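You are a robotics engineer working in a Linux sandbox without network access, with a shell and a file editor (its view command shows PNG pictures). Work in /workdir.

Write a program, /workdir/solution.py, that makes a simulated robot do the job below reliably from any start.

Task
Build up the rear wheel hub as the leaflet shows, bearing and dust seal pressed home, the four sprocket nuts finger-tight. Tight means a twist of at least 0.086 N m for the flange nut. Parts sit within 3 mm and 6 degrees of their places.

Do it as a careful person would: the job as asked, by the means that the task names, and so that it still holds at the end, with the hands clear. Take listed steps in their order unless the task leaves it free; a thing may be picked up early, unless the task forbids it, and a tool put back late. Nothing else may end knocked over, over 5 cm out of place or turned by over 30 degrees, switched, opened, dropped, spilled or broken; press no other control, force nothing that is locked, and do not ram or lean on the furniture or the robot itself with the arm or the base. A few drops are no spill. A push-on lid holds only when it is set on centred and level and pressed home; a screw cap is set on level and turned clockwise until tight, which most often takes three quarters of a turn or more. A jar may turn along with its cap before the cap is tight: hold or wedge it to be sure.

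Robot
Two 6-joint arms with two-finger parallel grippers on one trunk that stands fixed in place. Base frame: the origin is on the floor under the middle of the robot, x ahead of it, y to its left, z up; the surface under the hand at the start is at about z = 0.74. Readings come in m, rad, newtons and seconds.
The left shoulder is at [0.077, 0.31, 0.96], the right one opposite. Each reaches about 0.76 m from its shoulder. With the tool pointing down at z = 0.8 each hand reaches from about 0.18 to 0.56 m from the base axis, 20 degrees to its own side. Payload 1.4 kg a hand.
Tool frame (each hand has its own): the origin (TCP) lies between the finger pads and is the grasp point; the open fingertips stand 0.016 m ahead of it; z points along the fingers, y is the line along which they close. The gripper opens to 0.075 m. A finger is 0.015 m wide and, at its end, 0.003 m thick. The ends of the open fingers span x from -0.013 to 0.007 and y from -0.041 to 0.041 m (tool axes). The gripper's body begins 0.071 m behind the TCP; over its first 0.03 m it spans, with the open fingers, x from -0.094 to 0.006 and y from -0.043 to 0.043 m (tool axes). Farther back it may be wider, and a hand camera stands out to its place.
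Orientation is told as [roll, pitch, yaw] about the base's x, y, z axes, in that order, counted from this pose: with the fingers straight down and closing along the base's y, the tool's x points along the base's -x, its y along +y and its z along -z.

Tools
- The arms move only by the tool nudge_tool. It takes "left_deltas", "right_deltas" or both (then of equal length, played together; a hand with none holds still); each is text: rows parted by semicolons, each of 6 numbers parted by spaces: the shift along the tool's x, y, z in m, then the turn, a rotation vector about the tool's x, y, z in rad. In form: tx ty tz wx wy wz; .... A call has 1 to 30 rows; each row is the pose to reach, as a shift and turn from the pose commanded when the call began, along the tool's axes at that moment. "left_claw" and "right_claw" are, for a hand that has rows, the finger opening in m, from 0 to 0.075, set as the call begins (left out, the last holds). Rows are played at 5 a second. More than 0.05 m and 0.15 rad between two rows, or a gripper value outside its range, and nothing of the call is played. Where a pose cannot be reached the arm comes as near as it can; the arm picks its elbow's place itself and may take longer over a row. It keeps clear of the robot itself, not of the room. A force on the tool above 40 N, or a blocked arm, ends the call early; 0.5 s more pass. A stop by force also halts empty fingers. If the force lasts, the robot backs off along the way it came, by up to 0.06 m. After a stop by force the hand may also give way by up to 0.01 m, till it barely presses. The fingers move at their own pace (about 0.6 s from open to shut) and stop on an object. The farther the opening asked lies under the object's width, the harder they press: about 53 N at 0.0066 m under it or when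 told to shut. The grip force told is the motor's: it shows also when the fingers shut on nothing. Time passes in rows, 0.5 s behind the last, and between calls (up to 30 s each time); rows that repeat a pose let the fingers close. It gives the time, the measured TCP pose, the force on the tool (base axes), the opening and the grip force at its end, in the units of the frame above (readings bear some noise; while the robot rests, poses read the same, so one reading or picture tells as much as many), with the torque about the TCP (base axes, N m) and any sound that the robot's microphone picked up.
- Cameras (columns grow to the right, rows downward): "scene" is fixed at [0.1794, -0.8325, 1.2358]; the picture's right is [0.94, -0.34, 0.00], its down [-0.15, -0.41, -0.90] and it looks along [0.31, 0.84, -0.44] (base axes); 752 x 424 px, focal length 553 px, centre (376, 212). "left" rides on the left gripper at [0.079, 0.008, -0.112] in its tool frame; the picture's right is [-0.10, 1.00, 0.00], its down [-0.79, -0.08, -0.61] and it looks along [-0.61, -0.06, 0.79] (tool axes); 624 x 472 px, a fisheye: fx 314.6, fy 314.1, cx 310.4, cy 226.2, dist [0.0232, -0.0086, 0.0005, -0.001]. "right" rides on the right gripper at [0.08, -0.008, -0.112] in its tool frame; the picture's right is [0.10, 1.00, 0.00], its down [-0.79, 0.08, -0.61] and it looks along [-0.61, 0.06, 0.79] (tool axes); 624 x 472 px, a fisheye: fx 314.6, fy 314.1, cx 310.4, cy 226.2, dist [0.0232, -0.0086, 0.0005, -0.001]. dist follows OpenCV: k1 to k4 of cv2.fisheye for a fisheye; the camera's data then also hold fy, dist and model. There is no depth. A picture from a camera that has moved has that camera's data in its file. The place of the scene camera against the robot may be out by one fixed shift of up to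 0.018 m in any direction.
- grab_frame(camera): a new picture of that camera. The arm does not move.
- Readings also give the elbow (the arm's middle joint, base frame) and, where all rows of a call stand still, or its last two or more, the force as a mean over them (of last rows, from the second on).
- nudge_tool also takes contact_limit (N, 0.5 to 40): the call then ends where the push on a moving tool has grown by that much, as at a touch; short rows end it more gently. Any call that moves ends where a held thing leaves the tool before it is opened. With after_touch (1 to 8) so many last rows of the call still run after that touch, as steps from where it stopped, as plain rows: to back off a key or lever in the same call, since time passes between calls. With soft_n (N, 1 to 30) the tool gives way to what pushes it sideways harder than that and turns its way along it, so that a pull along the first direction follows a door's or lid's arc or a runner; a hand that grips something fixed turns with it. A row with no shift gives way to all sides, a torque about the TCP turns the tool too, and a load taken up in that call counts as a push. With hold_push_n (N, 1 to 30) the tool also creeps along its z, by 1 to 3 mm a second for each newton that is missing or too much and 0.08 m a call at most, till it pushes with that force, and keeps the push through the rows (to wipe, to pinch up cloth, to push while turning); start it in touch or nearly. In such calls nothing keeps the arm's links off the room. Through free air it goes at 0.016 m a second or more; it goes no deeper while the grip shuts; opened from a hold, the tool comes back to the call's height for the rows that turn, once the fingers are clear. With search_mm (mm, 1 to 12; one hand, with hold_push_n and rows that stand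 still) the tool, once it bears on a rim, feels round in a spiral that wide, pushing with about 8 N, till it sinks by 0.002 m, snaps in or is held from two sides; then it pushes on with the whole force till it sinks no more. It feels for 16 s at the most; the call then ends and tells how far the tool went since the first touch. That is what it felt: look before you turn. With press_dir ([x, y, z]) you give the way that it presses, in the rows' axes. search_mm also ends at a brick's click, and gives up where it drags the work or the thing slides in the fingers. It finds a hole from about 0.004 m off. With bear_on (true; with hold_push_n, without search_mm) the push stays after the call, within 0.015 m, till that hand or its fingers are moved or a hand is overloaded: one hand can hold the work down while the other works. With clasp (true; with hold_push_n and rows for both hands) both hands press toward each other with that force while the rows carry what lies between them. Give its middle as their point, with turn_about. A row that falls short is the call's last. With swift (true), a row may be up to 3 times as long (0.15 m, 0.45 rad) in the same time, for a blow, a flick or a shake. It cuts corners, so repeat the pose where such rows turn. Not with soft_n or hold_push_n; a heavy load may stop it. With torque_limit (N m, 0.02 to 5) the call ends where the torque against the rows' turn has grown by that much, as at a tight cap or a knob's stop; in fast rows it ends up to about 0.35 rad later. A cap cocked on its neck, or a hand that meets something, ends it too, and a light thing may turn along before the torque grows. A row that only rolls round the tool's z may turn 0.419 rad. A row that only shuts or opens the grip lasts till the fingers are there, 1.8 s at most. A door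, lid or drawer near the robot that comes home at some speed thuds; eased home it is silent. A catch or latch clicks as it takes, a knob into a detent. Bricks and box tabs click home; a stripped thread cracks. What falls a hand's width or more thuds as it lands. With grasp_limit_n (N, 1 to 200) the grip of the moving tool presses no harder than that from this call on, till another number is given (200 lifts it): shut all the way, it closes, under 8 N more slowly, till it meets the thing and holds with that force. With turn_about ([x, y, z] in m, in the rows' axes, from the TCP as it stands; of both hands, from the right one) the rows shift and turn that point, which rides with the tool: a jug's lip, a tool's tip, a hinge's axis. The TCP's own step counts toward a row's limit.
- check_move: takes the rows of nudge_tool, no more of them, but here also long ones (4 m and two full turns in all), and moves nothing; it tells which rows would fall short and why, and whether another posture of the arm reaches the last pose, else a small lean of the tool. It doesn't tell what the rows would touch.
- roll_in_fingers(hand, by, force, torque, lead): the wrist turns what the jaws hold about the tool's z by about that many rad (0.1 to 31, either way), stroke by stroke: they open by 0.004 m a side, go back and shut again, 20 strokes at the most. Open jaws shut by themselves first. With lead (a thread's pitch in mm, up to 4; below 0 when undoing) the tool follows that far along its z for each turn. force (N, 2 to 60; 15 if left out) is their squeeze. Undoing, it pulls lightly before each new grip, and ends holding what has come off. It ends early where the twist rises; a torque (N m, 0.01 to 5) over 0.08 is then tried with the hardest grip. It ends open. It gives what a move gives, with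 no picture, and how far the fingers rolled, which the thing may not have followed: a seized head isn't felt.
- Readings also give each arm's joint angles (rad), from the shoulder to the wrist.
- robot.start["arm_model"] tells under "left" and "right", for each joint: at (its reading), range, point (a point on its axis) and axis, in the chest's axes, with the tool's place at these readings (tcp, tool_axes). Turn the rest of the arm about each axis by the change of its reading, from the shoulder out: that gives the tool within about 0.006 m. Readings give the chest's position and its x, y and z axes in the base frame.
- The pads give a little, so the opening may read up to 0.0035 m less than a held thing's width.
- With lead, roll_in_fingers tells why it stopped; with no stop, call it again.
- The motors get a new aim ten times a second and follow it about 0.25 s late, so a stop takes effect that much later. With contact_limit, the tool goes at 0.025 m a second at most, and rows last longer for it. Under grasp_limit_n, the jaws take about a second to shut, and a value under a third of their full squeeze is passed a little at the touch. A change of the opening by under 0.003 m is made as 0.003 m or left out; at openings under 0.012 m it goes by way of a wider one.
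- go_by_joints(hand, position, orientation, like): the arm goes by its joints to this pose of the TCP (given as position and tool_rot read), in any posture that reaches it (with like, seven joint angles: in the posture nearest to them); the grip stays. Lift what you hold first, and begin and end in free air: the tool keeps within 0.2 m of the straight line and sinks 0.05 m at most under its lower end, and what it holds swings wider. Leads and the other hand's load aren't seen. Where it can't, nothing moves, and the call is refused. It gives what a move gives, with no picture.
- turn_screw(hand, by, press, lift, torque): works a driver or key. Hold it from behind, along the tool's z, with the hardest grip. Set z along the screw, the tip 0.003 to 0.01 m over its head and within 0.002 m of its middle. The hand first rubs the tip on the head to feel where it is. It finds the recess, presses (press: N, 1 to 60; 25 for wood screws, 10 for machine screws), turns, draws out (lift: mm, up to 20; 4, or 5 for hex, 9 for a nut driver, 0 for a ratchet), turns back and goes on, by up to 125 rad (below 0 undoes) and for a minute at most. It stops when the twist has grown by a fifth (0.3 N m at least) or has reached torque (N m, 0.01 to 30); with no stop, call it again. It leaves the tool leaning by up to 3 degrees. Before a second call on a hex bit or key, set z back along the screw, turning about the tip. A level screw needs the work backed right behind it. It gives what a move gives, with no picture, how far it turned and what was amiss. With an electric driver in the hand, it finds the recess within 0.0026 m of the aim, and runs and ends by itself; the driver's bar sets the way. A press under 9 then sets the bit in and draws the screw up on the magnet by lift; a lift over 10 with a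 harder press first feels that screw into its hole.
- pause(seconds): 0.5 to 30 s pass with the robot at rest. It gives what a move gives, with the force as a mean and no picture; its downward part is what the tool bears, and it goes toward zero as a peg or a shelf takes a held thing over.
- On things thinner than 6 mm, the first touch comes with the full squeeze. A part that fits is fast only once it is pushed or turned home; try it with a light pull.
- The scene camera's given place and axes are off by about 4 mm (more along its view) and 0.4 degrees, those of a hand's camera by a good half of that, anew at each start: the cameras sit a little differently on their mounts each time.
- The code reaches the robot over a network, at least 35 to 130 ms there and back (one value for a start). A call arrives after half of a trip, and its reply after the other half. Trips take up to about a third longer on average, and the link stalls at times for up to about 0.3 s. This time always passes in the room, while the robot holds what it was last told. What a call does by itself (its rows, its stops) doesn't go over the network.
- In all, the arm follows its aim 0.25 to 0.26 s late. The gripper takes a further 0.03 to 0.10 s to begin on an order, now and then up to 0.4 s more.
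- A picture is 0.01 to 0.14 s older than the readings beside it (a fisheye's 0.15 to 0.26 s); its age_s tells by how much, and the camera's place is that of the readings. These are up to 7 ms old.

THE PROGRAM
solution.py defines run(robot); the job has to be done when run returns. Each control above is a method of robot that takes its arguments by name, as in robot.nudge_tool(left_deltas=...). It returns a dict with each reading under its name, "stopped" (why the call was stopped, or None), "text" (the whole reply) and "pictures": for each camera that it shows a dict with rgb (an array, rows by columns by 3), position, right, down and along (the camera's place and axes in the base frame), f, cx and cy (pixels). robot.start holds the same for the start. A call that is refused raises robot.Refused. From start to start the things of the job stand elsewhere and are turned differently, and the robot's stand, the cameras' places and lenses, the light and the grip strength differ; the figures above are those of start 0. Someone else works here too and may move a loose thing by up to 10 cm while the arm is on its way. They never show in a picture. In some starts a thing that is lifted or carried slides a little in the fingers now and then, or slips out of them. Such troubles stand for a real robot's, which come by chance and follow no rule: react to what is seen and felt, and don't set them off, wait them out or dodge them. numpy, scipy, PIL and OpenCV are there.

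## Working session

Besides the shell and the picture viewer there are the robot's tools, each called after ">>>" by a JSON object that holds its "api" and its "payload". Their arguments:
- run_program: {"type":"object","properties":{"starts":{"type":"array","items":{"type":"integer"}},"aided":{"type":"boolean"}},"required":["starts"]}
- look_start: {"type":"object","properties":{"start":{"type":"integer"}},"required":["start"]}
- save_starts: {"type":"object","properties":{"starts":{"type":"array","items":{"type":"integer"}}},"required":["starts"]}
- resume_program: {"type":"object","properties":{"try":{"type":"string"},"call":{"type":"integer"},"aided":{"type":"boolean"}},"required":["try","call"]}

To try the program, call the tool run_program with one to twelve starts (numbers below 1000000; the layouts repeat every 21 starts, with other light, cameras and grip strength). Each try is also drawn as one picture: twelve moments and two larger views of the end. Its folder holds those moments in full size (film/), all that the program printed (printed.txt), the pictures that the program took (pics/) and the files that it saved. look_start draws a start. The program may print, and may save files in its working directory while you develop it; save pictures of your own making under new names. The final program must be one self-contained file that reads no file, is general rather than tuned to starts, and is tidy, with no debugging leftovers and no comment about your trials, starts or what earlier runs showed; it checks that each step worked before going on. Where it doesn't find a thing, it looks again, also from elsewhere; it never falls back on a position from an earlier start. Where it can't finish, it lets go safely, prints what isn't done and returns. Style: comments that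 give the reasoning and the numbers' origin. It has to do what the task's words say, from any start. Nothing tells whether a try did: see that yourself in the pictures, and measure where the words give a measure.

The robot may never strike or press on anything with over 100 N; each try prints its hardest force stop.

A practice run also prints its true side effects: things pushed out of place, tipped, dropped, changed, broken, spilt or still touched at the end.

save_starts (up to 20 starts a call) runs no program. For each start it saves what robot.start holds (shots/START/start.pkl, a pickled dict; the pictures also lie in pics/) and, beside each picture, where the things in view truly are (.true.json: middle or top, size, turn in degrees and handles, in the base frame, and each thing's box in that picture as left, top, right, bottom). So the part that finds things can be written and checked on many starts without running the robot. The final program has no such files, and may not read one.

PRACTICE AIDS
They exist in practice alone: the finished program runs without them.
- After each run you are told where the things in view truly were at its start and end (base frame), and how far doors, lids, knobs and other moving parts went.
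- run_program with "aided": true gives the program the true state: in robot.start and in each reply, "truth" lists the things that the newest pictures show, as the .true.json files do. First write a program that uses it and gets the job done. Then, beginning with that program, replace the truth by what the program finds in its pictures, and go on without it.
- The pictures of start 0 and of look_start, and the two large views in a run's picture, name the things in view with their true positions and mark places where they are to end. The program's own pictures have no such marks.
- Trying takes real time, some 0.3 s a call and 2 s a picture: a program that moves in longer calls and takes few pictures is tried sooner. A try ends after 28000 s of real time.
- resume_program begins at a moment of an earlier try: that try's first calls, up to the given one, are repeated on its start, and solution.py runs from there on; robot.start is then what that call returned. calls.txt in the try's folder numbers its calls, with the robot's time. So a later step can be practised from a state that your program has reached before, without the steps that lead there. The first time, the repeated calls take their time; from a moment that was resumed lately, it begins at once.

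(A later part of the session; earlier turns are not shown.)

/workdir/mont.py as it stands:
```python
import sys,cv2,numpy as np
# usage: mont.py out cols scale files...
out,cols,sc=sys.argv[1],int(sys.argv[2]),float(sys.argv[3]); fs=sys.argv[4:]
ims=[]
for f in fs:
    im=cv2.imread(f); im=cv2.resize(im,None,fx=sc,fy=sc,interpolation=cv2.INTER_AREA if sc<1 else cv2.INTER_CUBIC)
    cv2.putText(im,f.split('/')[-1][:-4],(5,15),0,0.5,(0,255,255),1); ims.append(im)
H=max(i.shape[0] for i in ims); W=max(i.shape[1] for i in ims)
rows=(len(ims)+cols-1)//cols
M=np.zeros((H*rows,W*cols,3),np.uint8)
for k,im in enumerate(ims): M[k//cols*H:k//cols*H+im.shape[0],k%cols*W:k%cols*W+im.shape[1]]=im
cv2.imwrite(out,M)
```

```bash
cd /workdir; ls runs | tail -14; grep -v " find \|patch" runs/056_start128/log.txt | awk '/CHECKPOINT 7/{f=1} f' | cut -c1-160 | head -90
```

```text
054_start71
055_start71
056_start126
056_start127
056_start128
056_start129
056_start130
056_start132
056_start134
056_start139
056_start140
056_start142
056_start144
056_start145
#648 t1105 CHECKPOINT 7
#687 t1200 sight collar m 0.59 moved [-0.3 -0.1 -0.1 0.0 0.0 0.0] z -0.1
#690 t1209 sight sprocket m 0.84 moved [-3.0 -1.1 1.0 -0.4 0.4 0.1] z 10.5
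#706 t1244 sight sprocket m 0.82 moved [2.4 -0.7 1.1 -0.0 -0.3 0.1] z 11.3
#708 t1248 sight nut m 0.78 moved [-0.2 2.7 0.1 0.0 0.0 -1.4] z 0.1
#708 t1248 >> Setback: no damper is to be found
#732 t1303 sight nut m 0.54 moved [0.7 -0.5 0.4 0.0 0.0 6.5] z 0.4
#743 t1334 sight collar m 0.58 moved [-0.1 0.1 -0.1 0.0 0.0 0.1] z -0.1
#748 t1348 sight sprocket m 0.84 moved [-3.0 -0.3 0.1 -0.3 0.0 0.1] z 11.4
#758 t1372 sight nut m 0.73 moved [0.5 -2.7 0.0 0.0 0.0 0.3] z 0.0
#764 t1382 >> Setback: no damper is to be found
#799 t1467 sight collar m 0.60 moved [0.4 -0.1 -0.1 0.0 0.0 -0.0] z -0.1
#820 t1516 >> Setback: no damper is to be found
#844 t1569 sight nut m 0.59 moved [-1.4 -0.2 0.3 0.0 0.0 -2.5] z 0.3
#855 t1600 sight collar m 0.59 moved [-0.3 0.3 -0.3 0.0 0.0 0.0] z -0.3
#874 t1645 sight sprocket m 0.80 moved [1.3 -2.2 0.0 0.0 0.1 -0.4] z 11.1
#876 t1649 >> Setback: no damper is to be found
#911 t1735 sight collar m 0.48 moved [0.2 -0.6 -0.4 0.0 0.0 -0.0] z -0.4
#932 t1783 sight nut m 0.77 moved [-0.0 2.6 0.1 0.0 0.0 -1.2] z 0.1
#932 t1783 >> Setback: no damper is to be found
#967 t1870 sight collar m 0.56 moved [-0.0 0.0 -0.4 0.0 0.0 0.0] z -0.4
#982 t1909 sight nut m 0.73 moved [0.2 -2.9 0.1 0.0 0.0 1.6] z 0.1
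#986 t1915 sight sprocket m 0.81 moved [2.0 -1.7 -0.7 0.1 -0.1 -0.3] z 10.4
#988 t1919 sight nut m 0.74 moved [-0.7 2.7 0.1 0.0 0.0 -1.4] z 0.1
#988 t1919 >> Setback: no damper is to be found
#1012 t1975 sight nut m 0.42 moved [2.4 -0.4 0.3 0.0 0.0 -3.9] z 0.3
#1023 t2006 sight collar m 0.57 moved [-0.0 0.2 -0.3 0.0 0.0 -0.0] z -0.3
#1028 t2021 sight sprocket m 0.83 moved [-2.5 0.7 0.9 -0.1 0.1 0.2] z 11.3
#1044 t2056 sight nut m 0.76 moved [-0.3 2.5 0.3 0.0 0.0 -1.3] z 0.3
#1044 t2056 >> Setback: no damper is to be found
#1079 t2143 sight collar m 0.56 moved [-0.1 0.0 -0.4 0.0 0.0 0.0] z -0.4
#1094 t2182 sight nut m 0.74 moved [0.4 -2.7 0.1 0.0 0.0 1.2] z 0.1
#1098 t2188 sight sprocket m 0.82 moved [2.0 -1.7 -0.3 -0.0 -0.1 -0.3] z 10.7
#1100 t2192 sight nut m 0.74 moved [-1.0 2.7 0.3 0.0 0.0 -1.2] z 0.3
#1100 t2192 >> Setback: no damper is to be found
#1135 t2279 sight collar m 0.58 moved [0.1 -0.0 -0.1 0.0 0.0 -0.0] z -0.1
#1156 t2329 >> Setback: no damper is to be found
#1191 t2415 sight collar m 0.56 moved [0.3 0.1 -0.3 0.0 0.0 -0.0] z -0.3
#1212 t2464 >> Setback: no damper is to be found
#1242 t2539 sight nut m 0.59 moved [-1.0 0.2 0.3 0.0 0.0 16.1] z 0.3
#1247 t2551 sight collar m 0.56 moved [-0.4 0.4 -0.3 0.0 0.0 0.0] z -0.3
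#1252 t2566 sight sprocket m 0.85 moved [-2.9 0.4 -0.1 -0.1 0.2 0.2] z 10.9
#1266 t2596 sight sprocket m 0.80 moved [1.7 -1.5 -1.1 0.1 -0.1 -0.4] z 10.5
#1268 t2600 sight nut m 0.76 moved [-0.3 2.8 0.1 0.0 0.0 -0.7] z 0.1
#1268 t2600 >> Setback: no damper is to be found
#1303 t2688 sight collar m 0.51 moved [-0.0 -0.4 -0.2 0.0 0.0 0.0] z -0.2
#1324 t2737 sight nut m 0.74 moved [-0.6 2.7 0.2 0.0 0.0 -5.3] z 0.2
#1324 t2737 >> Setback: no damper is to be found
#1325 t2741 >> Not done: damper 4 t=2741
```

```bash
cd /workdir; grep -v "patch" runs/056_start128/log.txt | awk '/CHECKPOINT 4/{f=1} /CHECKPOINT 7/{f=0} f' | grep -v " find " | cut -c1-170 | head -150
```

```text
#209 t377 CHECKPOINT 4
#210 t379 fetch damper left lean 0.00 cost 0.11 [416.8 228.9] -> [398.9 -52.0]
#218 t398 sight damper m 0.27 moved [0.0 0.0 -1.1 0.4 -0.0 0.0] z -1.1
#218 t398 >> Setback: the damper isn't where it was
#222 t402 identify damper [452.5 137.5] -> 0 [126.  96. -19.  -8.   3. -22.] [0.74, 0.73, 0.42, 0.46, 0.49, 0.41] TRUE ('[-7.5 13.5 0.0]', 0, 'h22')
#222 t402 fetch damper left lean 0.00 cost 0.09 [451.6 138.4] -> [397.0 -53.3]
#231 t423 miss [-0.7 0.6 -0.9 -0.1 0.2 0.2]
#233 t426 grip w32.3 m 0.35 off [-0.1 1.0 1.3 0.6 0.7 -1.9]
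#237 t434   held m 0.52 slid [-1.1 0.2 0.6 1.2 0.2 -3.9]
#237 t434 gauge [2.1 4.1 70.9 0.0 -1.4 -4.3] m 0.52 0.78 w32.3 TRUE-est [1.5 -0.0 2.1] h23
#239 t437   held m 0.52 slid [-0.0 0.0 0.1 -0.2 -0.1 0.5]
#239 t437 gauge [-1.8 0.3 70.5 -0.2 0.3 0.4] m 0.52 0.78 w32.3 TRUE-est [0.1 1.3 -0.5] h23
#241 t439   held m 0.55 slid [0.1 0.1 0.1 -0.4 0.0 0.3]
#241 t439 gauge [1.3 1.2 64.3 0.3 0.1 0.5] m 0.55 0.76 w32.3 TRUE-est [0.6 0.0 1.7] h23
#243 t442 gauge [-0.9 0.9 69.8 -0.0 0.3 -0.3] m 0.59 0.78 w32.3 TRUE-est [0.2 0.8 2.3] h22
#245 t444 gauge [-0.0 1.3 68.3 0.1 0.5 0.5] m 0.59 0.77 w32.3 TRUE-est [1.2 0.3 1.7] h23
#247 t447 gauge [0.7 0.6 68.8 0.3 -0.6 -0.1] m 0.59 0.77 w32.3 TRUE-est [0.8 0.4 2.2] h22
#250 t451   held m 0.52 slid [-0.1 0.3 0.1 0.6 0.6 0.2]
#250 t451 gauge [1.1 0.3 57.0 0.5 -1.2 0.1] m 0.52 0.74 w32.3 TRUE-est [0.6 -0.1 2.0] h22
#261 t475 press 3.0 False [0.2 0.6 0.5 0.2 -0.3 -0.1]
#262 t476 press 6.0 False [-0.6 0.6 -0.3 0.3 -0.0 -0.1]
#264 t477 tips 0.9564
#266 t481 >> Done: damper 1
#266 t481 CHECKPOINT 5
#267 t482 fetch damper left lean 0.28 cost 0.38 [548.6 127.5] -> [385.3 -102.6]
#275 t501 sight damper m 0.76 moved [-1.3 2.6 -0.5 0.0 0.0 0.3] z -0.5
#279 t506 miss [0.9 -0.4 1.3 0.0 -0.2 0.1]
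#281 t509 grip w31.3 m 0.64 off [0.3 0.6 1.6 0.9 0.8 -3.0]
#285 t516 gauge [1.1 -1.0 72.7 0.1 0.1 -0.2] m 0.59 0.72 w31.3 TRUE-est [-0.4 1.6 1.2] h23
#287 t518   held m 0.53 slid [0.1 0.1 0.0 0.2 -0.1 0.1]
#287 t518 gauge [1.1 -0.1 64.2 -0.1 -0.1 -0.1] m 0.53 0.72 w31.3 TRUE-est [-0.6 1.3 0.8] h23
#289 t521   held m 0.54 slid [-0.1 -0.0 0.0 -0.1 -0.2 0.0]
#289 t521 gauge [-1.0 1.4 69.6 0.3 0.0 -0.1] m 0.54 0.72 w31.3 TRUE-est [-0.3 1.5 1.3] h23
#291 t524   held m 0.55 slid [0.1 0.1 0.1 0.0 -0.1 0.1]
#291 t524 gauge [-0.3 -1.0 68.7 0.1 -0.1 0.2] m 0.55 0.72 w31.3 TRUE-est [-0.4 0.9 1.2] h23
#293 t526 gauge [0.5 1.5 70.8 0.6 0.3 -0.0] m 0.58 0.70 w31.3 TRUE-est [-0.2 2.7 -0.8] h23
#295 t528 gauge [-0.4 -0.2 65.2 -0.1 -0.3 -0.3] m 0.57 0.72 w31.2 TRUE-est [0.1 1.4 0.7] h24
#298 t532 gauge [0.2 0.4 54.8 -0.7 -0.6 -0.0] m 0.55 0.69 w31.2 TRUE-est [-0.6 1.4 0.2] h25
#308 t555 press 3.0 False [-1.0 0.6 0.7 0.1 -0.1 0.0]
#309 t556 press 6.0 False [-0.5 0.4 0.0 0.2 -0.2 0.0]
#311 t557 tips 1.175
#313 t561 >> Done: damper 2
#313 t561 CHECKPOINT 6
#316 t567 rake damper [0.027 1.01  1.   ] 0.6926
#318 t575 miss [-1.6 0.1 -2.0 0.0 0.3 0.0]
#319 t575 sight damper m 0.75 moved [-4.5 -1.1 2.0 0.0 0.0 0.4] z 2.0
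#320 t577 miss [0.4 -0.2 2.5 -0.2 -0.1 -0.4]
#322 t579 miss [-0.8 0.2 -1.3 0.0 0.0 0.2]
#330 t594 sight damper m 0.74 moved [-0.3 3.2 0.6 0.0 0.0 0.7] z 0.6
#330 t594 identify damper [667.5 137.5] -> 0 [136. 120. -20. -37.  -4. -21.] [0.78, 0.8, 0.42, 0.38, 0.47, 0.41] TRUE ('[-8.5 16.5 0.0]', 0, 'h22')
#330 t594 ferry damper left lean 0.84 cost 2.51 [670.2 136.7] -> [420.0 80.0]
#333 t603 sight damper m 0.68 moved [-3.3 -1.8 2.7 0.0 0.0 0.1] z 2.7
#335 t605 sight damper m 0.73 moved [-0.5 0.2 3.2 0.0 0.0 0.1] z 3.2
#337 t607 sight damper m 0.65 moved [0.2 -0.1 3.0 0.0 0.0 -0.1] z 3.0
#337 t607 miss [-2.1 1.0 -1.7 0.1 0.4 0.0]
#339 t610 sight damper m 0.65 moved [-1.4 1.2 3.2 0.0 0.0 2.0] z 3.2
#339 t610 miss [-0.5 2.5 -1.0 0.3 -0.0 2.1]
#341 t612 sight damper m 0.44 moved [-0.8 0.9 2.6 0.0 0.0 1.4] z 2.6
#341 t612 miss [-0.9 2.5 -1.4 0.4 0.1 1.5]
#343 t614 sight damper m 0.64 moved [-1.0 0.8 3.3 0.0 0.0 2.2] z 3.3
#343 t614 miss [-0.8 -0.0 0.4 -0.1 -0.0 2.0]
#345 t617 grip w31.0 m 0.67 off [3.7 -3.5 0.6 -0.9 0.5 2.8]
#354 t633 fetch damper right lean 0.00 cost 0.11 [423.1 77.3] -> [436.2 -117.5]
#365 t653 miss [0.6 0.0 -2.3 -0.2 0.0 0.1]
#367 t655 miss [0.6 0.8 -0.5 0.1 0.1 -0.2]
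#369 t658 grip w31.9 m 0.34 off [0.2 -0.9 0.1 -0.1 0.3 -4.1]
#373 t665   held m 0.41 slid [-0.3 -0.2 -0.2 0.5 -0.1 -1.9]
#373 t665 gauge [0.6 0.0 74.3 0.4 0.5 -2.0] m 0.41 0.78 w31.9 TRUE-est [-2.0 -0.8 3.7] h23
#375 t668   held m 0.39 slid [-0.6 -0.1 0.0 0.4 0.1 -1.5]
#375 t668 gauge [0.1 0.1 68.6 -0.0 0.5 -1.3] m 0.39 0.78 w31.9 TRUE-est [-0.7 -0.2 3.5] h23
#378 t672   held m 0.39 slid [-5.9 -3.6 -3.5 0.2 2.2 -1.3]
#378 t672 gauge [0.8 -5.4 45.6 -1.0 1.4 -2.6] m 0.39 0.73 w31.6 TRUE-est [3.5 3.1 5.6] h30
#380 t675   held m 0.39 slid [-0.5 -0.1 -0.2 -0.3 0.6 -0.0]
#380 t675 gauge [0.4 -3.2 61.4 -1.3 0.3 -0.2] m 0.39 0.76 w31.6 TRUE-est [3.7 3.4 5.7] h29
#382 t677   held m 0.32 slid [0.2 -0.4 -0.1 -0.6 -0.4 -0.2]
#382 t677 gauge [-0.1 0.4 67.9 0.3 -0.5 -0.0] m 0.32 0.79 w31.6 TRUE-est [2.9 4.1 7.1] h27
#385 t682   held m 0.31 slid [-0.7 0.4 -0.1 0.9 1.7 -0.1]
#385 t682 gauge [-1.2 0.2 52.7 -0.6 1.0 -0.2] m 0.31 0.76 w31.6 TRUE-est [3.4 3.4 7.4] h26
#395 t699 press 3.0 False [10.5 5.7 21.6 1.7 -2.8 -0.2]
#396 t700 press 6.0 False [10.1 4.7 20.2 1.6 -2.9 -0.3]
#398 t701 tips 22.5
#407 t716 press 4.0 False [11.0 4.9 21.5 1.4 -3.1 -0.1]
#408 t718 press 9.0 False [10.8 3.8 20.3 1.1 -2.8 -0.1]
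#410 t719 tips 22.59
#420 t734 press 6.0 False [10.0 5.2 20.3 1.2 -3.1 -0.0]
#421 t736 press 12.0 False [10.0 4.4 18.9 0.8 -3.1 0.1]
#423 t737 tips 22.5
#433 t753 press 8.0 False [10.4 5.3 19.9 1.3 -2.8 -0.1]
#434 t754 press 15.0 False [10.1 4.7 17.8 0.8 -2.6 0.0]
#436 t756 tips 22.57
#438 t760 >> Setback: the damper doesn't sit right, and has to come out again
#439 t760 ferry damper right lean 0.00 cost 0.49 [436.5 -118.2] -> [420.0 -500.0]
#443 t767 sight damper m 0.30 moved [0.0 0.0 -1.0 0.1 -0.2 -0.0] z 60.1
#443 t767 >> Setback: the damper isn't where it was
#459 t808 ferry damper left lean 0.63 cost 1.80 [623.5 226.6] -> [440.0 300.0]
#463 t819 sight damper m 0.79 moved [-0.7 3.8 1.8 0.0 0.0 -0.2] z 1.8
#467 t823 sight damper m 0.68 moved [-0.2 -0.2 2.7 0.0 0.0 0.2] z 2.7
#467 t823 miss [-1.1 -1.3 -1.3 -0.1 0.2 0.2]
#469 t825 sight damper m 0.66 moved [-0.8 0.3 2.6 0.0 0.0 0.4] z 2.6
#469 t825 miss [-1.7 -0.2 -1.1 0.3 0.1 0.3]
#471 t828 grip w31.5 m 0.39 off [-0.2 2.5 2.2 -0.3 0.2 -1.9]
#480 t843 fetch damper left lean 0.35 cost 0.41 [441.9 300.3] -> [450.3 -67.0]
#490 t859 miss [-1.8 0.5 0.2 0.2 0.2 -0.1]
#492 t862 miss [-0.4 -0.1 -0.6 0.0 0.2 0.4]
#494 t865 grip w31.0 m 0.38 off [-0.3 2.4 -0.1 0.9 0.5 1.0]
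#498 t873   held m 0.61 slid [0.6 -0.4 0.8 -1.1 -1.5 6.4]
#498 t873 gauge [-0.6 -2.0 75.2 -2.1 -1.0 6.2] m 0.61 0.75 w30.9 TRUE-est [-2.0 1.5 -0.2] h24
#500 t875 gauge [0.8 0.4 69.3 -0.4 -0.3 0.4] m 0.59 0.77 w30.9 TRUE-est [-1.1 1.8 0.6] h23
#502 t878   held m 0.54 slid [-0.1 -0.0 0.0 0.1 -0.0 -0.0]
#502 t878 gauge [0.2 -1.3 67.9 -0.2 0.1 -0.3] m 0.54 0.76 w30.9 TRUE-est [-1.5 2.4 0.1] h24
#504 t880 gauge [-0.4 -1.5 67.6 -0.0 -0.3 0.1] m 0.59 0.77 w30.9 TRUE-est [-1.0 2.0 0.5] h23
#506 t883 gauge [-0.9 -1.0 69.4 -0.1 0.0 0.0] m 0.58 0.77 w30.9 TRUE-est [-1.4 1.8 0.6] h23
#508 t885 gauge [-0.3 0.3 68.4 -0.2 -0.1 -0.0] m 0.57 0.76 w30.9 TRUE-est [-1.2 2.2 0.7] h23
#511 t889   held m 0.50 slid [0.1 0.1 -0.1 -0.8 0.2 0.9]
#511 t889 gauge [1.5 0.2 61.1 -1.2 0.4 1.2] m 0.50 0.77 w30.7 TRUE-est [-1.9 1.7 -2.1] h27
#513 t892   held m 0.46 slid [0.1 -0.1 -0.0 -0.7 -0.5 -0.1]
#513 t892 gauge [-1.0 0.8 66.8 -0.5 -0.3 -0.2] m 0.46 0.78 w30.9 TRUE-est [-1.3 0.9 -0.8] h25
#515 t895   held m 0.53 slid [0.1 -0.2 0.2 -1.5 -0.7 0.0]
#515 t895 gauge [-1.4 -0.3 68.8 -1.7 0.2 0.0] m 0.53 0.76 w30.9 TRUE-est [-1.5 0.9 -0.8] h25
#515 t895 >> Setback: the hand doesn't reach that far
#529 t914 identify damper [437.5 257.5] -> 0 [168. 121. -26. -22.  -6.   3.] [0.79, 0.78, 0.42, 0.42, 0.46, 0.49] TRUE ('[-8.5 11.5 0.0]', 0, 'h22')
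#529 t914 fetch damper left lean 0.35 cost 0.46 [438.4 259.0] -> [450.7 -67.1]
#534 t927 sight damper m 0.78 moved [2.6 1.3 0.6 0.0 0.0 0.1] z 0.6
#538 t932 miss [-0.2 1.0 -1.4 -0.2 0.2 -0.1]
#540 t935 grip w30.9 m 0.38 off [1.0 1.8 -0.4 0.4 0.4 -0.3]
#544 t942   held m 0.63 slid [-0.8 -0.7 0.5 -0.4 -0.8 6.7]
#544 t942 gauge [-3.1 -1.4 76.3 -1.1 -0.6 6.5] m 0.63 0.72 w30.7 TRUE-est [-1.6 2.3 0.7] h23
#546 t945 gauge [0.6 0.2 66.5 0.0 0.2 0.1] m 0.57 0.77 w30.7 TRUE-est [-2.1 2.0 0.6] h23
#548 t948 gauge [0.3 -0.4 68.8 0.0 0.1 -0.1] m 0.59 0.75 w30.7 TRUE-est [-2.0 2.7 1.2] h23
#551 t952   held m 0.46 slid [-0.1 -0.3 0.3 -2.4 -0.5 0.5]
#551 t952 gauge [1.7 -1.4 60.4 -2.8 0.6 0.7] m 0.46 0.77 w30.7 TRUE-est [-1.9 1.9 -2.3] h28
#553 t954   held m 0.52 slid [0.2 0.1 0.0 -0.8 -0.5 0.6]
#553 t954 gauge [-0.3 -2.0 68.0 -1.0 0.1 0.4] m 0.52 0.73 w30.7 TRUE-est [-1.2 1.3 0.0] h24
#555 t957 gauge [0.0 0.6 66.1 -0.6 0.1 -0.4] m 0.60 0.75 w30.7 TRUE-est [-1.2 1.8 -0.1] h23
#557 t959 gauge [0.7 -0.6 69.7 -0.7 0.1 -0.2] m 0.57 0.72 w30.7 TRUE-est [-1.4 1.6 0.3] h23
#557 t959 >> Setback: the hand doesn't reach that far
#571 t980 identify damper [440.0 317.5] -> 0 [157. 120. -25.  -9. -12.   4.] [0.77, 0.77, 0.41, 0.46, 0.43, 0.49] TRUE ('[-11.0 11.5 0.0]', 0, 'h22')
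#571 t980 fetch damper left lean 0.35 cost 0.47 [440.5 319.0] -> [451.0 -67.8]
#576 t994 sight damper m 0.78 moved [2.8 1.2 1.6 0.0 0.0 0.2] z 1.6
#580 t998 miss [-0.1 0.3 -1.0 0.0 0.0 -0.1]
#582 t1001 grip w30.7 m 0.38 off [-0.1 2.7 -1.3 0.6 0.3 0.4]
#586 t1010 gauge [-1.3 0.5 76.3 -1.6 -1.7 9.5] m 0.57 0.75 w30.7 TRUE-est [-2.7 1.6 0.9] h24
#588 t1013 gauge [-0.3 -1.6 68.6 -0.3 -0.3 0.1] m 0.60 0.77 w30.7 TRUE-est [-1.2 2.8 1.6] h23
#590 t1015 gauge [0.0 1.1 64.0 -0.0 0.1 -0.0] m 0.61 0.76 w30.7 TRUE-est [-2.1 2.5 1.0] h24
#592 t1018   held m 0.55 slid [-0.0 0.0 0.0 0.0 -0.0 0.4]
#592 t1018 gauge [0.2 -0.9 70.1 -0.0 -0.2 0.6] m 0.55 0.75 w30.7 TRUE-est [-1.3 3.2 0.9] h24
#594 t1020 gauge [-0.0 -0.5 66.6 -0.1 0.7 -0.2] m 0.62 0.76 w30.7 TRUE-est [-0.8 2.8 0.4] h24
#597 t1024   held m 0.46 slid [-1.5 1.4 -1.7 -0.3 0.3 10.9]
#597 t1024 gauge [0.3 2.0 56.3 0.1 1.2 10.9] m 0.46 0.75 w30.1 TRUE-est [0.0 -0.2 -5.3] h35
#607 t1047 press 3.0 False [-3.5 -1.7 19.9 -0.4 -0.4 0.0]
```

```bash
cd /workdir; d=runs/056_start128/d; python mont.py v/m.png 4 1 $d/0367_sight.jpg $d/0369_grip.jpg $d/0373_held.jpg $d/0375_gauge.jpg $d/0378_gauge.jpg $d/0385_gauge.jpg $d/0443_sight.jpg $d/0233_grip.jpg; grep -v "patch" runs/056_start128/log.txt | awk '/#607 t1047/{f=1} /CHECKPOINT 7/{f=0} f' | grep -v " find " | cut -c1-170
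```

```text
#607 t1047 press 3.0 False [-3.5 -1.7 19.9 -0.4 -0.4 0.0]
#608 t1048 press 6.0 False [-3.7 -1.8 18.8 -0.6 -0.7 0.0]
#610 t1049 tips 20.51
#619 t1064 press 4.0 False [-0.2 -0.3 19.3 0.2 -1.0 -0.1]
#620 t1065 press 9.0 False [-0.2 -0.9 17.7 0.1 -0.8 -0.1]
#622 t1067 tips 20.23
#631 t1081 press 6.0 False [-0.6 1.0 -0.3 -0.3 -0.1 -0.1]
#632 t1082 press 12.0 False [0.3 1.0 -2.1 -0.3 0.2 -0.2]
#634 t1084 tips 3.269
#643 t1098 press 8.0 False [1.0 0.7 -1.2 0.2 -0.5 -0.0]
#644 t1100 press 15.0 False [1.0 1.6 -3.6 0.3 -0.4 -0.0]
#646 t1101 tips 0.9325
#648 t1105 >> Done: damper 3
```

View /workdir/v/m.png

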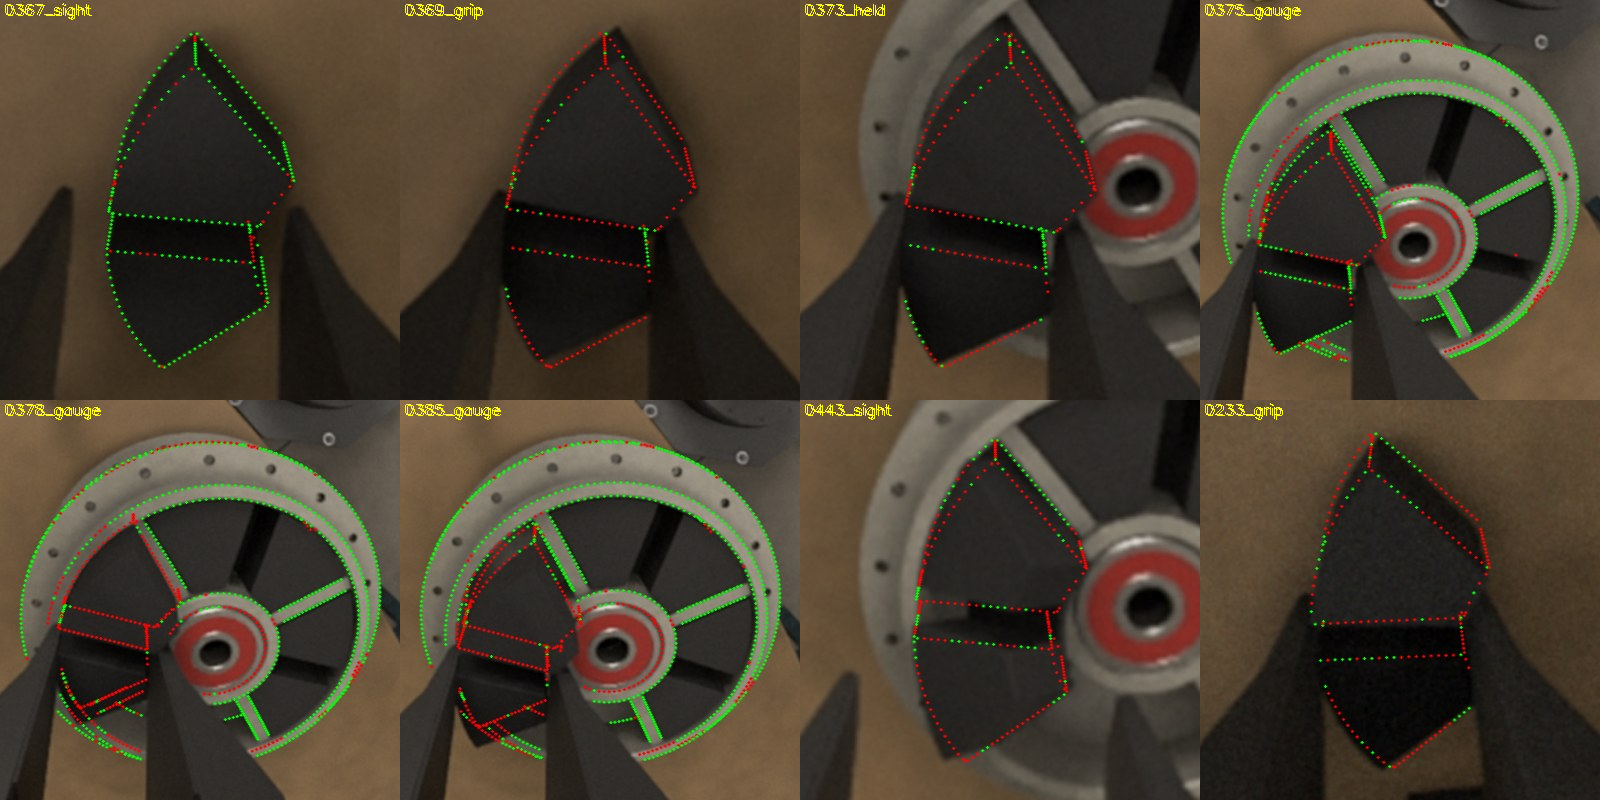

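```bash
cd /workdir; grep -v "patch" runs/056_start130/log.txt | awk '/CHECKPOINT 7/{f=1} f' | grep -v " find " | cut -c1-190 | head -42; echo; grep -v "patch" runs/056_start134/log.txt | awk '/CHECKPOINT 9/{f=1} f' | grep -v " find " | cut -c1-190 | head -32
```

```text
#441 t791 CHECKPOINT 7
#469 t858 identify damper [497.5 -442.5] -> 1 [  3.  31. -59. -46.   1. -40.] [0.41, 0.49, 0.34, 0.35, 0.48, 0.37] TRUE ('[-11.5 -4.5 -5.0]', 16, 'h43')
#472 t869 identify damper [497.5 -442.5] -> 1 [ 13.  41. -81. -55.   8. -42.] [0.46, 0.49, 0.36, 0.43, 0.54, 0.46] TRUE ('[-11.5 -4.5 -5.0]', 16, 'h43')
#474 t877 identify damper [497.5 -442.5] -> 1 [ 13.  41. -81. -55.   8. -42.] [0.46, 0.49, 0.36, 0.43, 0.54, 0.46] TRUE ('[-11.5 -4.5 -5.0]', 16, 'h43')
#477 t889 identify damper [495.0 -450.0] -> 1 [-21.  23. -78. -35. -47. -44.] [0.45, 0.47, 0.41, 0.46, 0.53, 0.44] TRUE ('[-9.0 3.0 -5.0]', 16, 'h43')
#479 t898 identify damper [495.0 -450.0] -> 1 [-27.  18. -74. -34. -46. -35.] [0.5, 0.57, 0.43, 0.46, 0.65, 0.52] TRUE ('[-9.0 3.0 -5.0]', 16, 'h43')
#501 t968 >> Setback: no damper is to be found
#503 t975 identify damper [495.0 -447.5] -> 1 [  8.  21. -62. -55. -59. -33.] [0.42, 0.47, 0.31, 0.33, 0.31, 0.39] TRUE ('[-9.0 0.5 -5.0]', 16, 'h43')
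#506 t984 identify damper [495.0 -447.5] -> 1 [  8.  21. -62. -55. -59. -33.] [0.42, 0.47, 0.31, 0.33, 0.31, 0.39] TRUE ('[-9.0 0.5 -5.0]', 16, 'h43')
#508 t989 identify damper [495.0 -447.5] -> 1 [  8.  21. -62. -55. -59. -33.] [0.42, 0.47, 0.31, 0.33, 0.31, 0.39] TRUE ('[-9.0 0.5 -5.0]', 16, 'h43')
#527 t1036 identify damper [495.0 -440.0] -> 1 [ 15.  39. -49. -27.  -1. -27.] [0.44, 0.51, 0.36, 0.4, 0.48, 0.37] TRUE ('[-9.0 -7.0 -5.0]', 16, 'h43')
#530 t1045 identify damper [495.0 -440.0] -> 1 [ 32.  57. -54. -34.   9. -22.] [0.53, 0.54, 0.45, 0.41, 0.59, 0.53] TRUE ('[-9.0 -7.0 -5.0]', 16, 'h43')
#532 t1053 identify damper [495.0 -440.0] -> 1 [ 27.  50. -65. -37.   3. -19.] [0.47, 0.51, 0.39, 0.4, 0.51, 0.54] TRUE ('[-9.0 -7.0 -5.0]', 16, 'h43')
#535 t1066 identify damper [495.0 -450.0] -> 1 [ -9.  13. -83. -47. -28. -25.] [0.49, 0.5, 0.41, 0.5, 0.58, 0.54] TRUE ('[-9.0 3.0 -5.0]', 16, 'h43')
#537 t1075 identify damper [495.0 -450.0] -> 1 [ -9.  13. -83. -47. -28. -25.] [0.49, 0.5, 0.41, 0.5, 0.58, 0.54] TRUE ('[-9.0 3.0 -5.0]', 16, 'h43')
#539 t1084 sight carrier m 0.77 moved [-0.9 -2.3 0.6 0.0 0.0 -0.4] z 0.6
#559 t1147 >> Setback: no damper is to be found
#561 t1154 identify damper [492.5 -447.5] -> 1 [-14.  24. -74. -60. -44. -39.] [0.37, 0.48, 0.29, 0.3, 0.33, 0.32] TRUE ('[-6.5 0.5 -5.0]', 16, 'h43')
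#564 t1164 identify damper [492.5 -447.5] -> 1 [-14.  24. -74. -60. -44. -39.] [0.37, 0.48, 0.29, 0.3, 0.33, 0.32] TRUE ('[-6.5 0.5 -5.0]', 16, 'h43')
#566 t1169 identify damper [492.5 -447.5] -> 1 [-14.  24. -74. -60. -44. -39.] [0.37, 0.48, 0.29, 0.3, 0.33, 0.32] TRUE ('[-6.5 0.5 -5.0]', 16, 'h43')
#585 t1217 identify damper [497.5 -442.5] -> 1 [ -9.  32. -53. -40.  -3. -33.] [0.38, 0.49, 0.34, 0.36, 0.47, 0.38] TRUE ('[-11.5 -4.5 -5.0]', 16, 'h43')
#588 t1227 identify damper [497.5 -442.5] -> 1 [ 11.  49. -55. -52.   9. -28.] [0.55, 0.55, 0.47, 0.38, 0.64, 0.52] TRUE ('[-11.5 -4.5 -5.0]', 16, 'h43')
#590 t1236 identify damper [497.5 -442.5] -> 1 [ 10.  50. -67. -45.   4. -35.] [0.5, 0.52, 0.4, 0.44, 0.57, 0.46] TRUE ('[-11.5 -4.5 -5.0]', 16, 'h43')
#593 t1250 identify damper [495.0 -450.0] -> 1 [-15.   7. -71. -50. -49. -28.] [0.5, 0.51, 0.43, 0.52, 0.53, 0.47] TRUE ('[-9.0 3.0 -5.0]', 16, 'h43')
#595 t1260 identify damper [495.0 -450.0] -> 1 [-15.   7. -71. -50. -49. -28.] [0.5, 0.51, 0.43, 0.52, 0.53, 0.47] TRUE ('[-9.0 3.0 -5.0]', 16, 'h43')
#613 t1316 sight carrier m 0.71 moved [0.3 2.3 1.0 0.0 0.0 0.6] z 1.0
#617 t1332 >> Setback: no damper is to be found
#619 t1340 identify damper [492.5 -447.5] -> 1 [ 12.  45. -61. -54. -38. -52.] [0.43, 0.54, 0.3, 0.3, 0.35, 0.32] TRUE ('[-6.5 0.5 -5.0]', 16, 'h43')
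#622 t1350 identify damper [492.5 -447.5] -> 1 [ 12.  45. -61. -54. -38. -52.] [0.43, 0.54, 0.3, 0.3, 0.35, 0.32] TRUE ('[-6.5 0.5 -5.0]', 16, 'h43')
#624 t1356 identify damper [492.5 -447.5] -> 1 [ 12.  45. -61. -54. -38. -52.] [0.43, 0.54, 0.3, 0.3, 0.35, 0.32] TRUE ('[-6.5 0.5 -5.0]', 16, 'h43')
#643 t1404 identify damper [497.5 -442.5] -> 1 [ -3.  33. -59. -44.  -8. -37.] [0.39, 0.5, 0.32, 0.36, 0.45, 0.37] TRUE ('[-11.5 -4.5 -5.0]', 16, 'h43')
#646 t1414 identify damper [497.5 -442.5] -> 1 [  2.  49. -66. -49.   5. -29.] [0.58, 0.52, 0.42, 0.44, 0.63, 0.61] TRUE ('[-11.5 -4.5 -5.0]', 16, 'h43')
#648 t1424 identify damper [497.5 -442.5] -> 1 [  7.  47. -68. -53.   6. -34.] [0.46, 0.5, 0.42, 0.42, 0.59, 0.5] TRUE ('[-11.5 -4.5 -5.0]', 16, 'h43')
#651 t1438 identify damper [495.0 -447.5] -> 1 [  5.  16. -93. -51. -46. -30.] [0.48, 0.46, 0.43, 0.39, 0.55, 0.54] TRUE ('[-9.0 0.5 -5.0]', 16, 'h43')
#653 t1448 identify damper [495.0 -447.5] -> 1 [  5.  16. -93. -51. -46. -30.] [0.48, 0.46, 0.43, 0.39, 0.55, 0.54] TRUE ('[-9.0 0.5 -5.0]', 16, 'h43')
#675 t1520 >> Setback: no damper is to be found
#701 t1591 identify damper [497.5 -442.5] -> 1 [  2.  28. -67. -35.   1. -32.] [0.41, 0.48, 0.3, 0.37, 0.48, 0.38] TRUE ('[-11.5 -4.5 -5.0]', 16, 'h43')
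#704 t1601 identify damper [497.5 -442.5] -> 1 [  7.  31. -71. -42.   9. -20.] [0.56, 0.53, 0.45, 0.42, 0.57, 0.59] TRUE ('[-11.5 -4.5 -5.0]', 16, 'h43')
#706 t1611 identify damper [497.5 -442.5] -> 1 [ 12.  45. -76. -46.  14. -32.] [0.46, 0.54, 0.43, 0.41, 0.58, 0.48] TRUE ('[-11.5 -4.5 -5.0]', 16, 'h43')
#709 t1625 identify damper [495.0 -450.0] -> 1 [  32.   42. -102.  -50.  -43.  -12.] [0.49, 0.54, 0.42, 0.47, 0.57, 0.55] TRUE ('[-9.0 3.0 -5.0]', 16, 'h43')
#711 t1634 identify damper [495.0 -450.0] -> 1 [  32.   42. -102.  -50.  -43.  -12.] [0.49, 0.54, 0.42, 0.47, 0.57, 0.55] TRUE ('[-9.0 3.0 -5.0]', 16, 'h43')
#713 t1644 sight carrier m 0.79 moved [-0.2 -2.3 1.0 0.0 0.0 -0.8] z 1.0

#430 t750 CHECKPOINT 9
#431 t753 fetch sprocket right lean 0.00 cost 0.39 [611.1 -179.6] -> [375.6 -43.2]
#438 t764 sight sprocket m 0.84 moved [-0.7 -2.1 1.8 -0.3 -0.0 -0.0] z 11.0
#442 t768 miss [0.8 0.2 2.3 -0.2 -0.3 -0.2]
#444 t771 miss [2.3 -0.0 3.6 0.2 -0.4 -0.2]
#446 t773 miss [1.0 -0.6 1.5 0.1 -0.1 -0.1]
#448 t776 grip w46.8 m 0.86 off [-0.5 0.4 0.2 0.5 0.4 0.6]
#450 t781   said: stopped in row 11 (right hand): the held thing left the tool; the commanded pose is now the measured one
#450 t781 >> Setback: the sprocket slipped out of the fingers
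#533 t997 >> Setback: no sprocket is to be found
#590 t1138 sight nut m 0.73 moved [-0.5 2.5 0.1 0.0 0.0 -1.2] z 0.1
#598 t1165 >> Setback: no sprocket is to be found
#663 t1331 >> Setback: no sprocket is to be found
#720 t1474 sight nut m 0.65 moved [-1.0 2.5 -0.0 0.0 0.0 2.6] z -0.0
#728 t1501 >> Setback: no sprocket is to be found
#793 t1667 >> Setback: no sprocket is to be found
#858 t1838 >> Setback: no sprocket is to be found
#914 t1978 sight nut m 0.77 moved [-0.7 2.6 -0.1 0.0 0.0 1.1] z -0.1
#923 t2009 >> Setback: no sprocket is to be found
#988 t2182 >> Setback: no sprocket is to be found
#1044 t2320 sight nut m 0.72 moved [-0.6 2.8 0.0 0.0 0.0 8.0] z 0.0
#1053 t2352 >> Setback: no sprocket is to be found
#1118 t2525 >> Setback: no sprocket is to be found
#1183 t2695 >> Setback: no sprocket is to be found
#1184 t2701 >> Not done: sprocket t=2701
```

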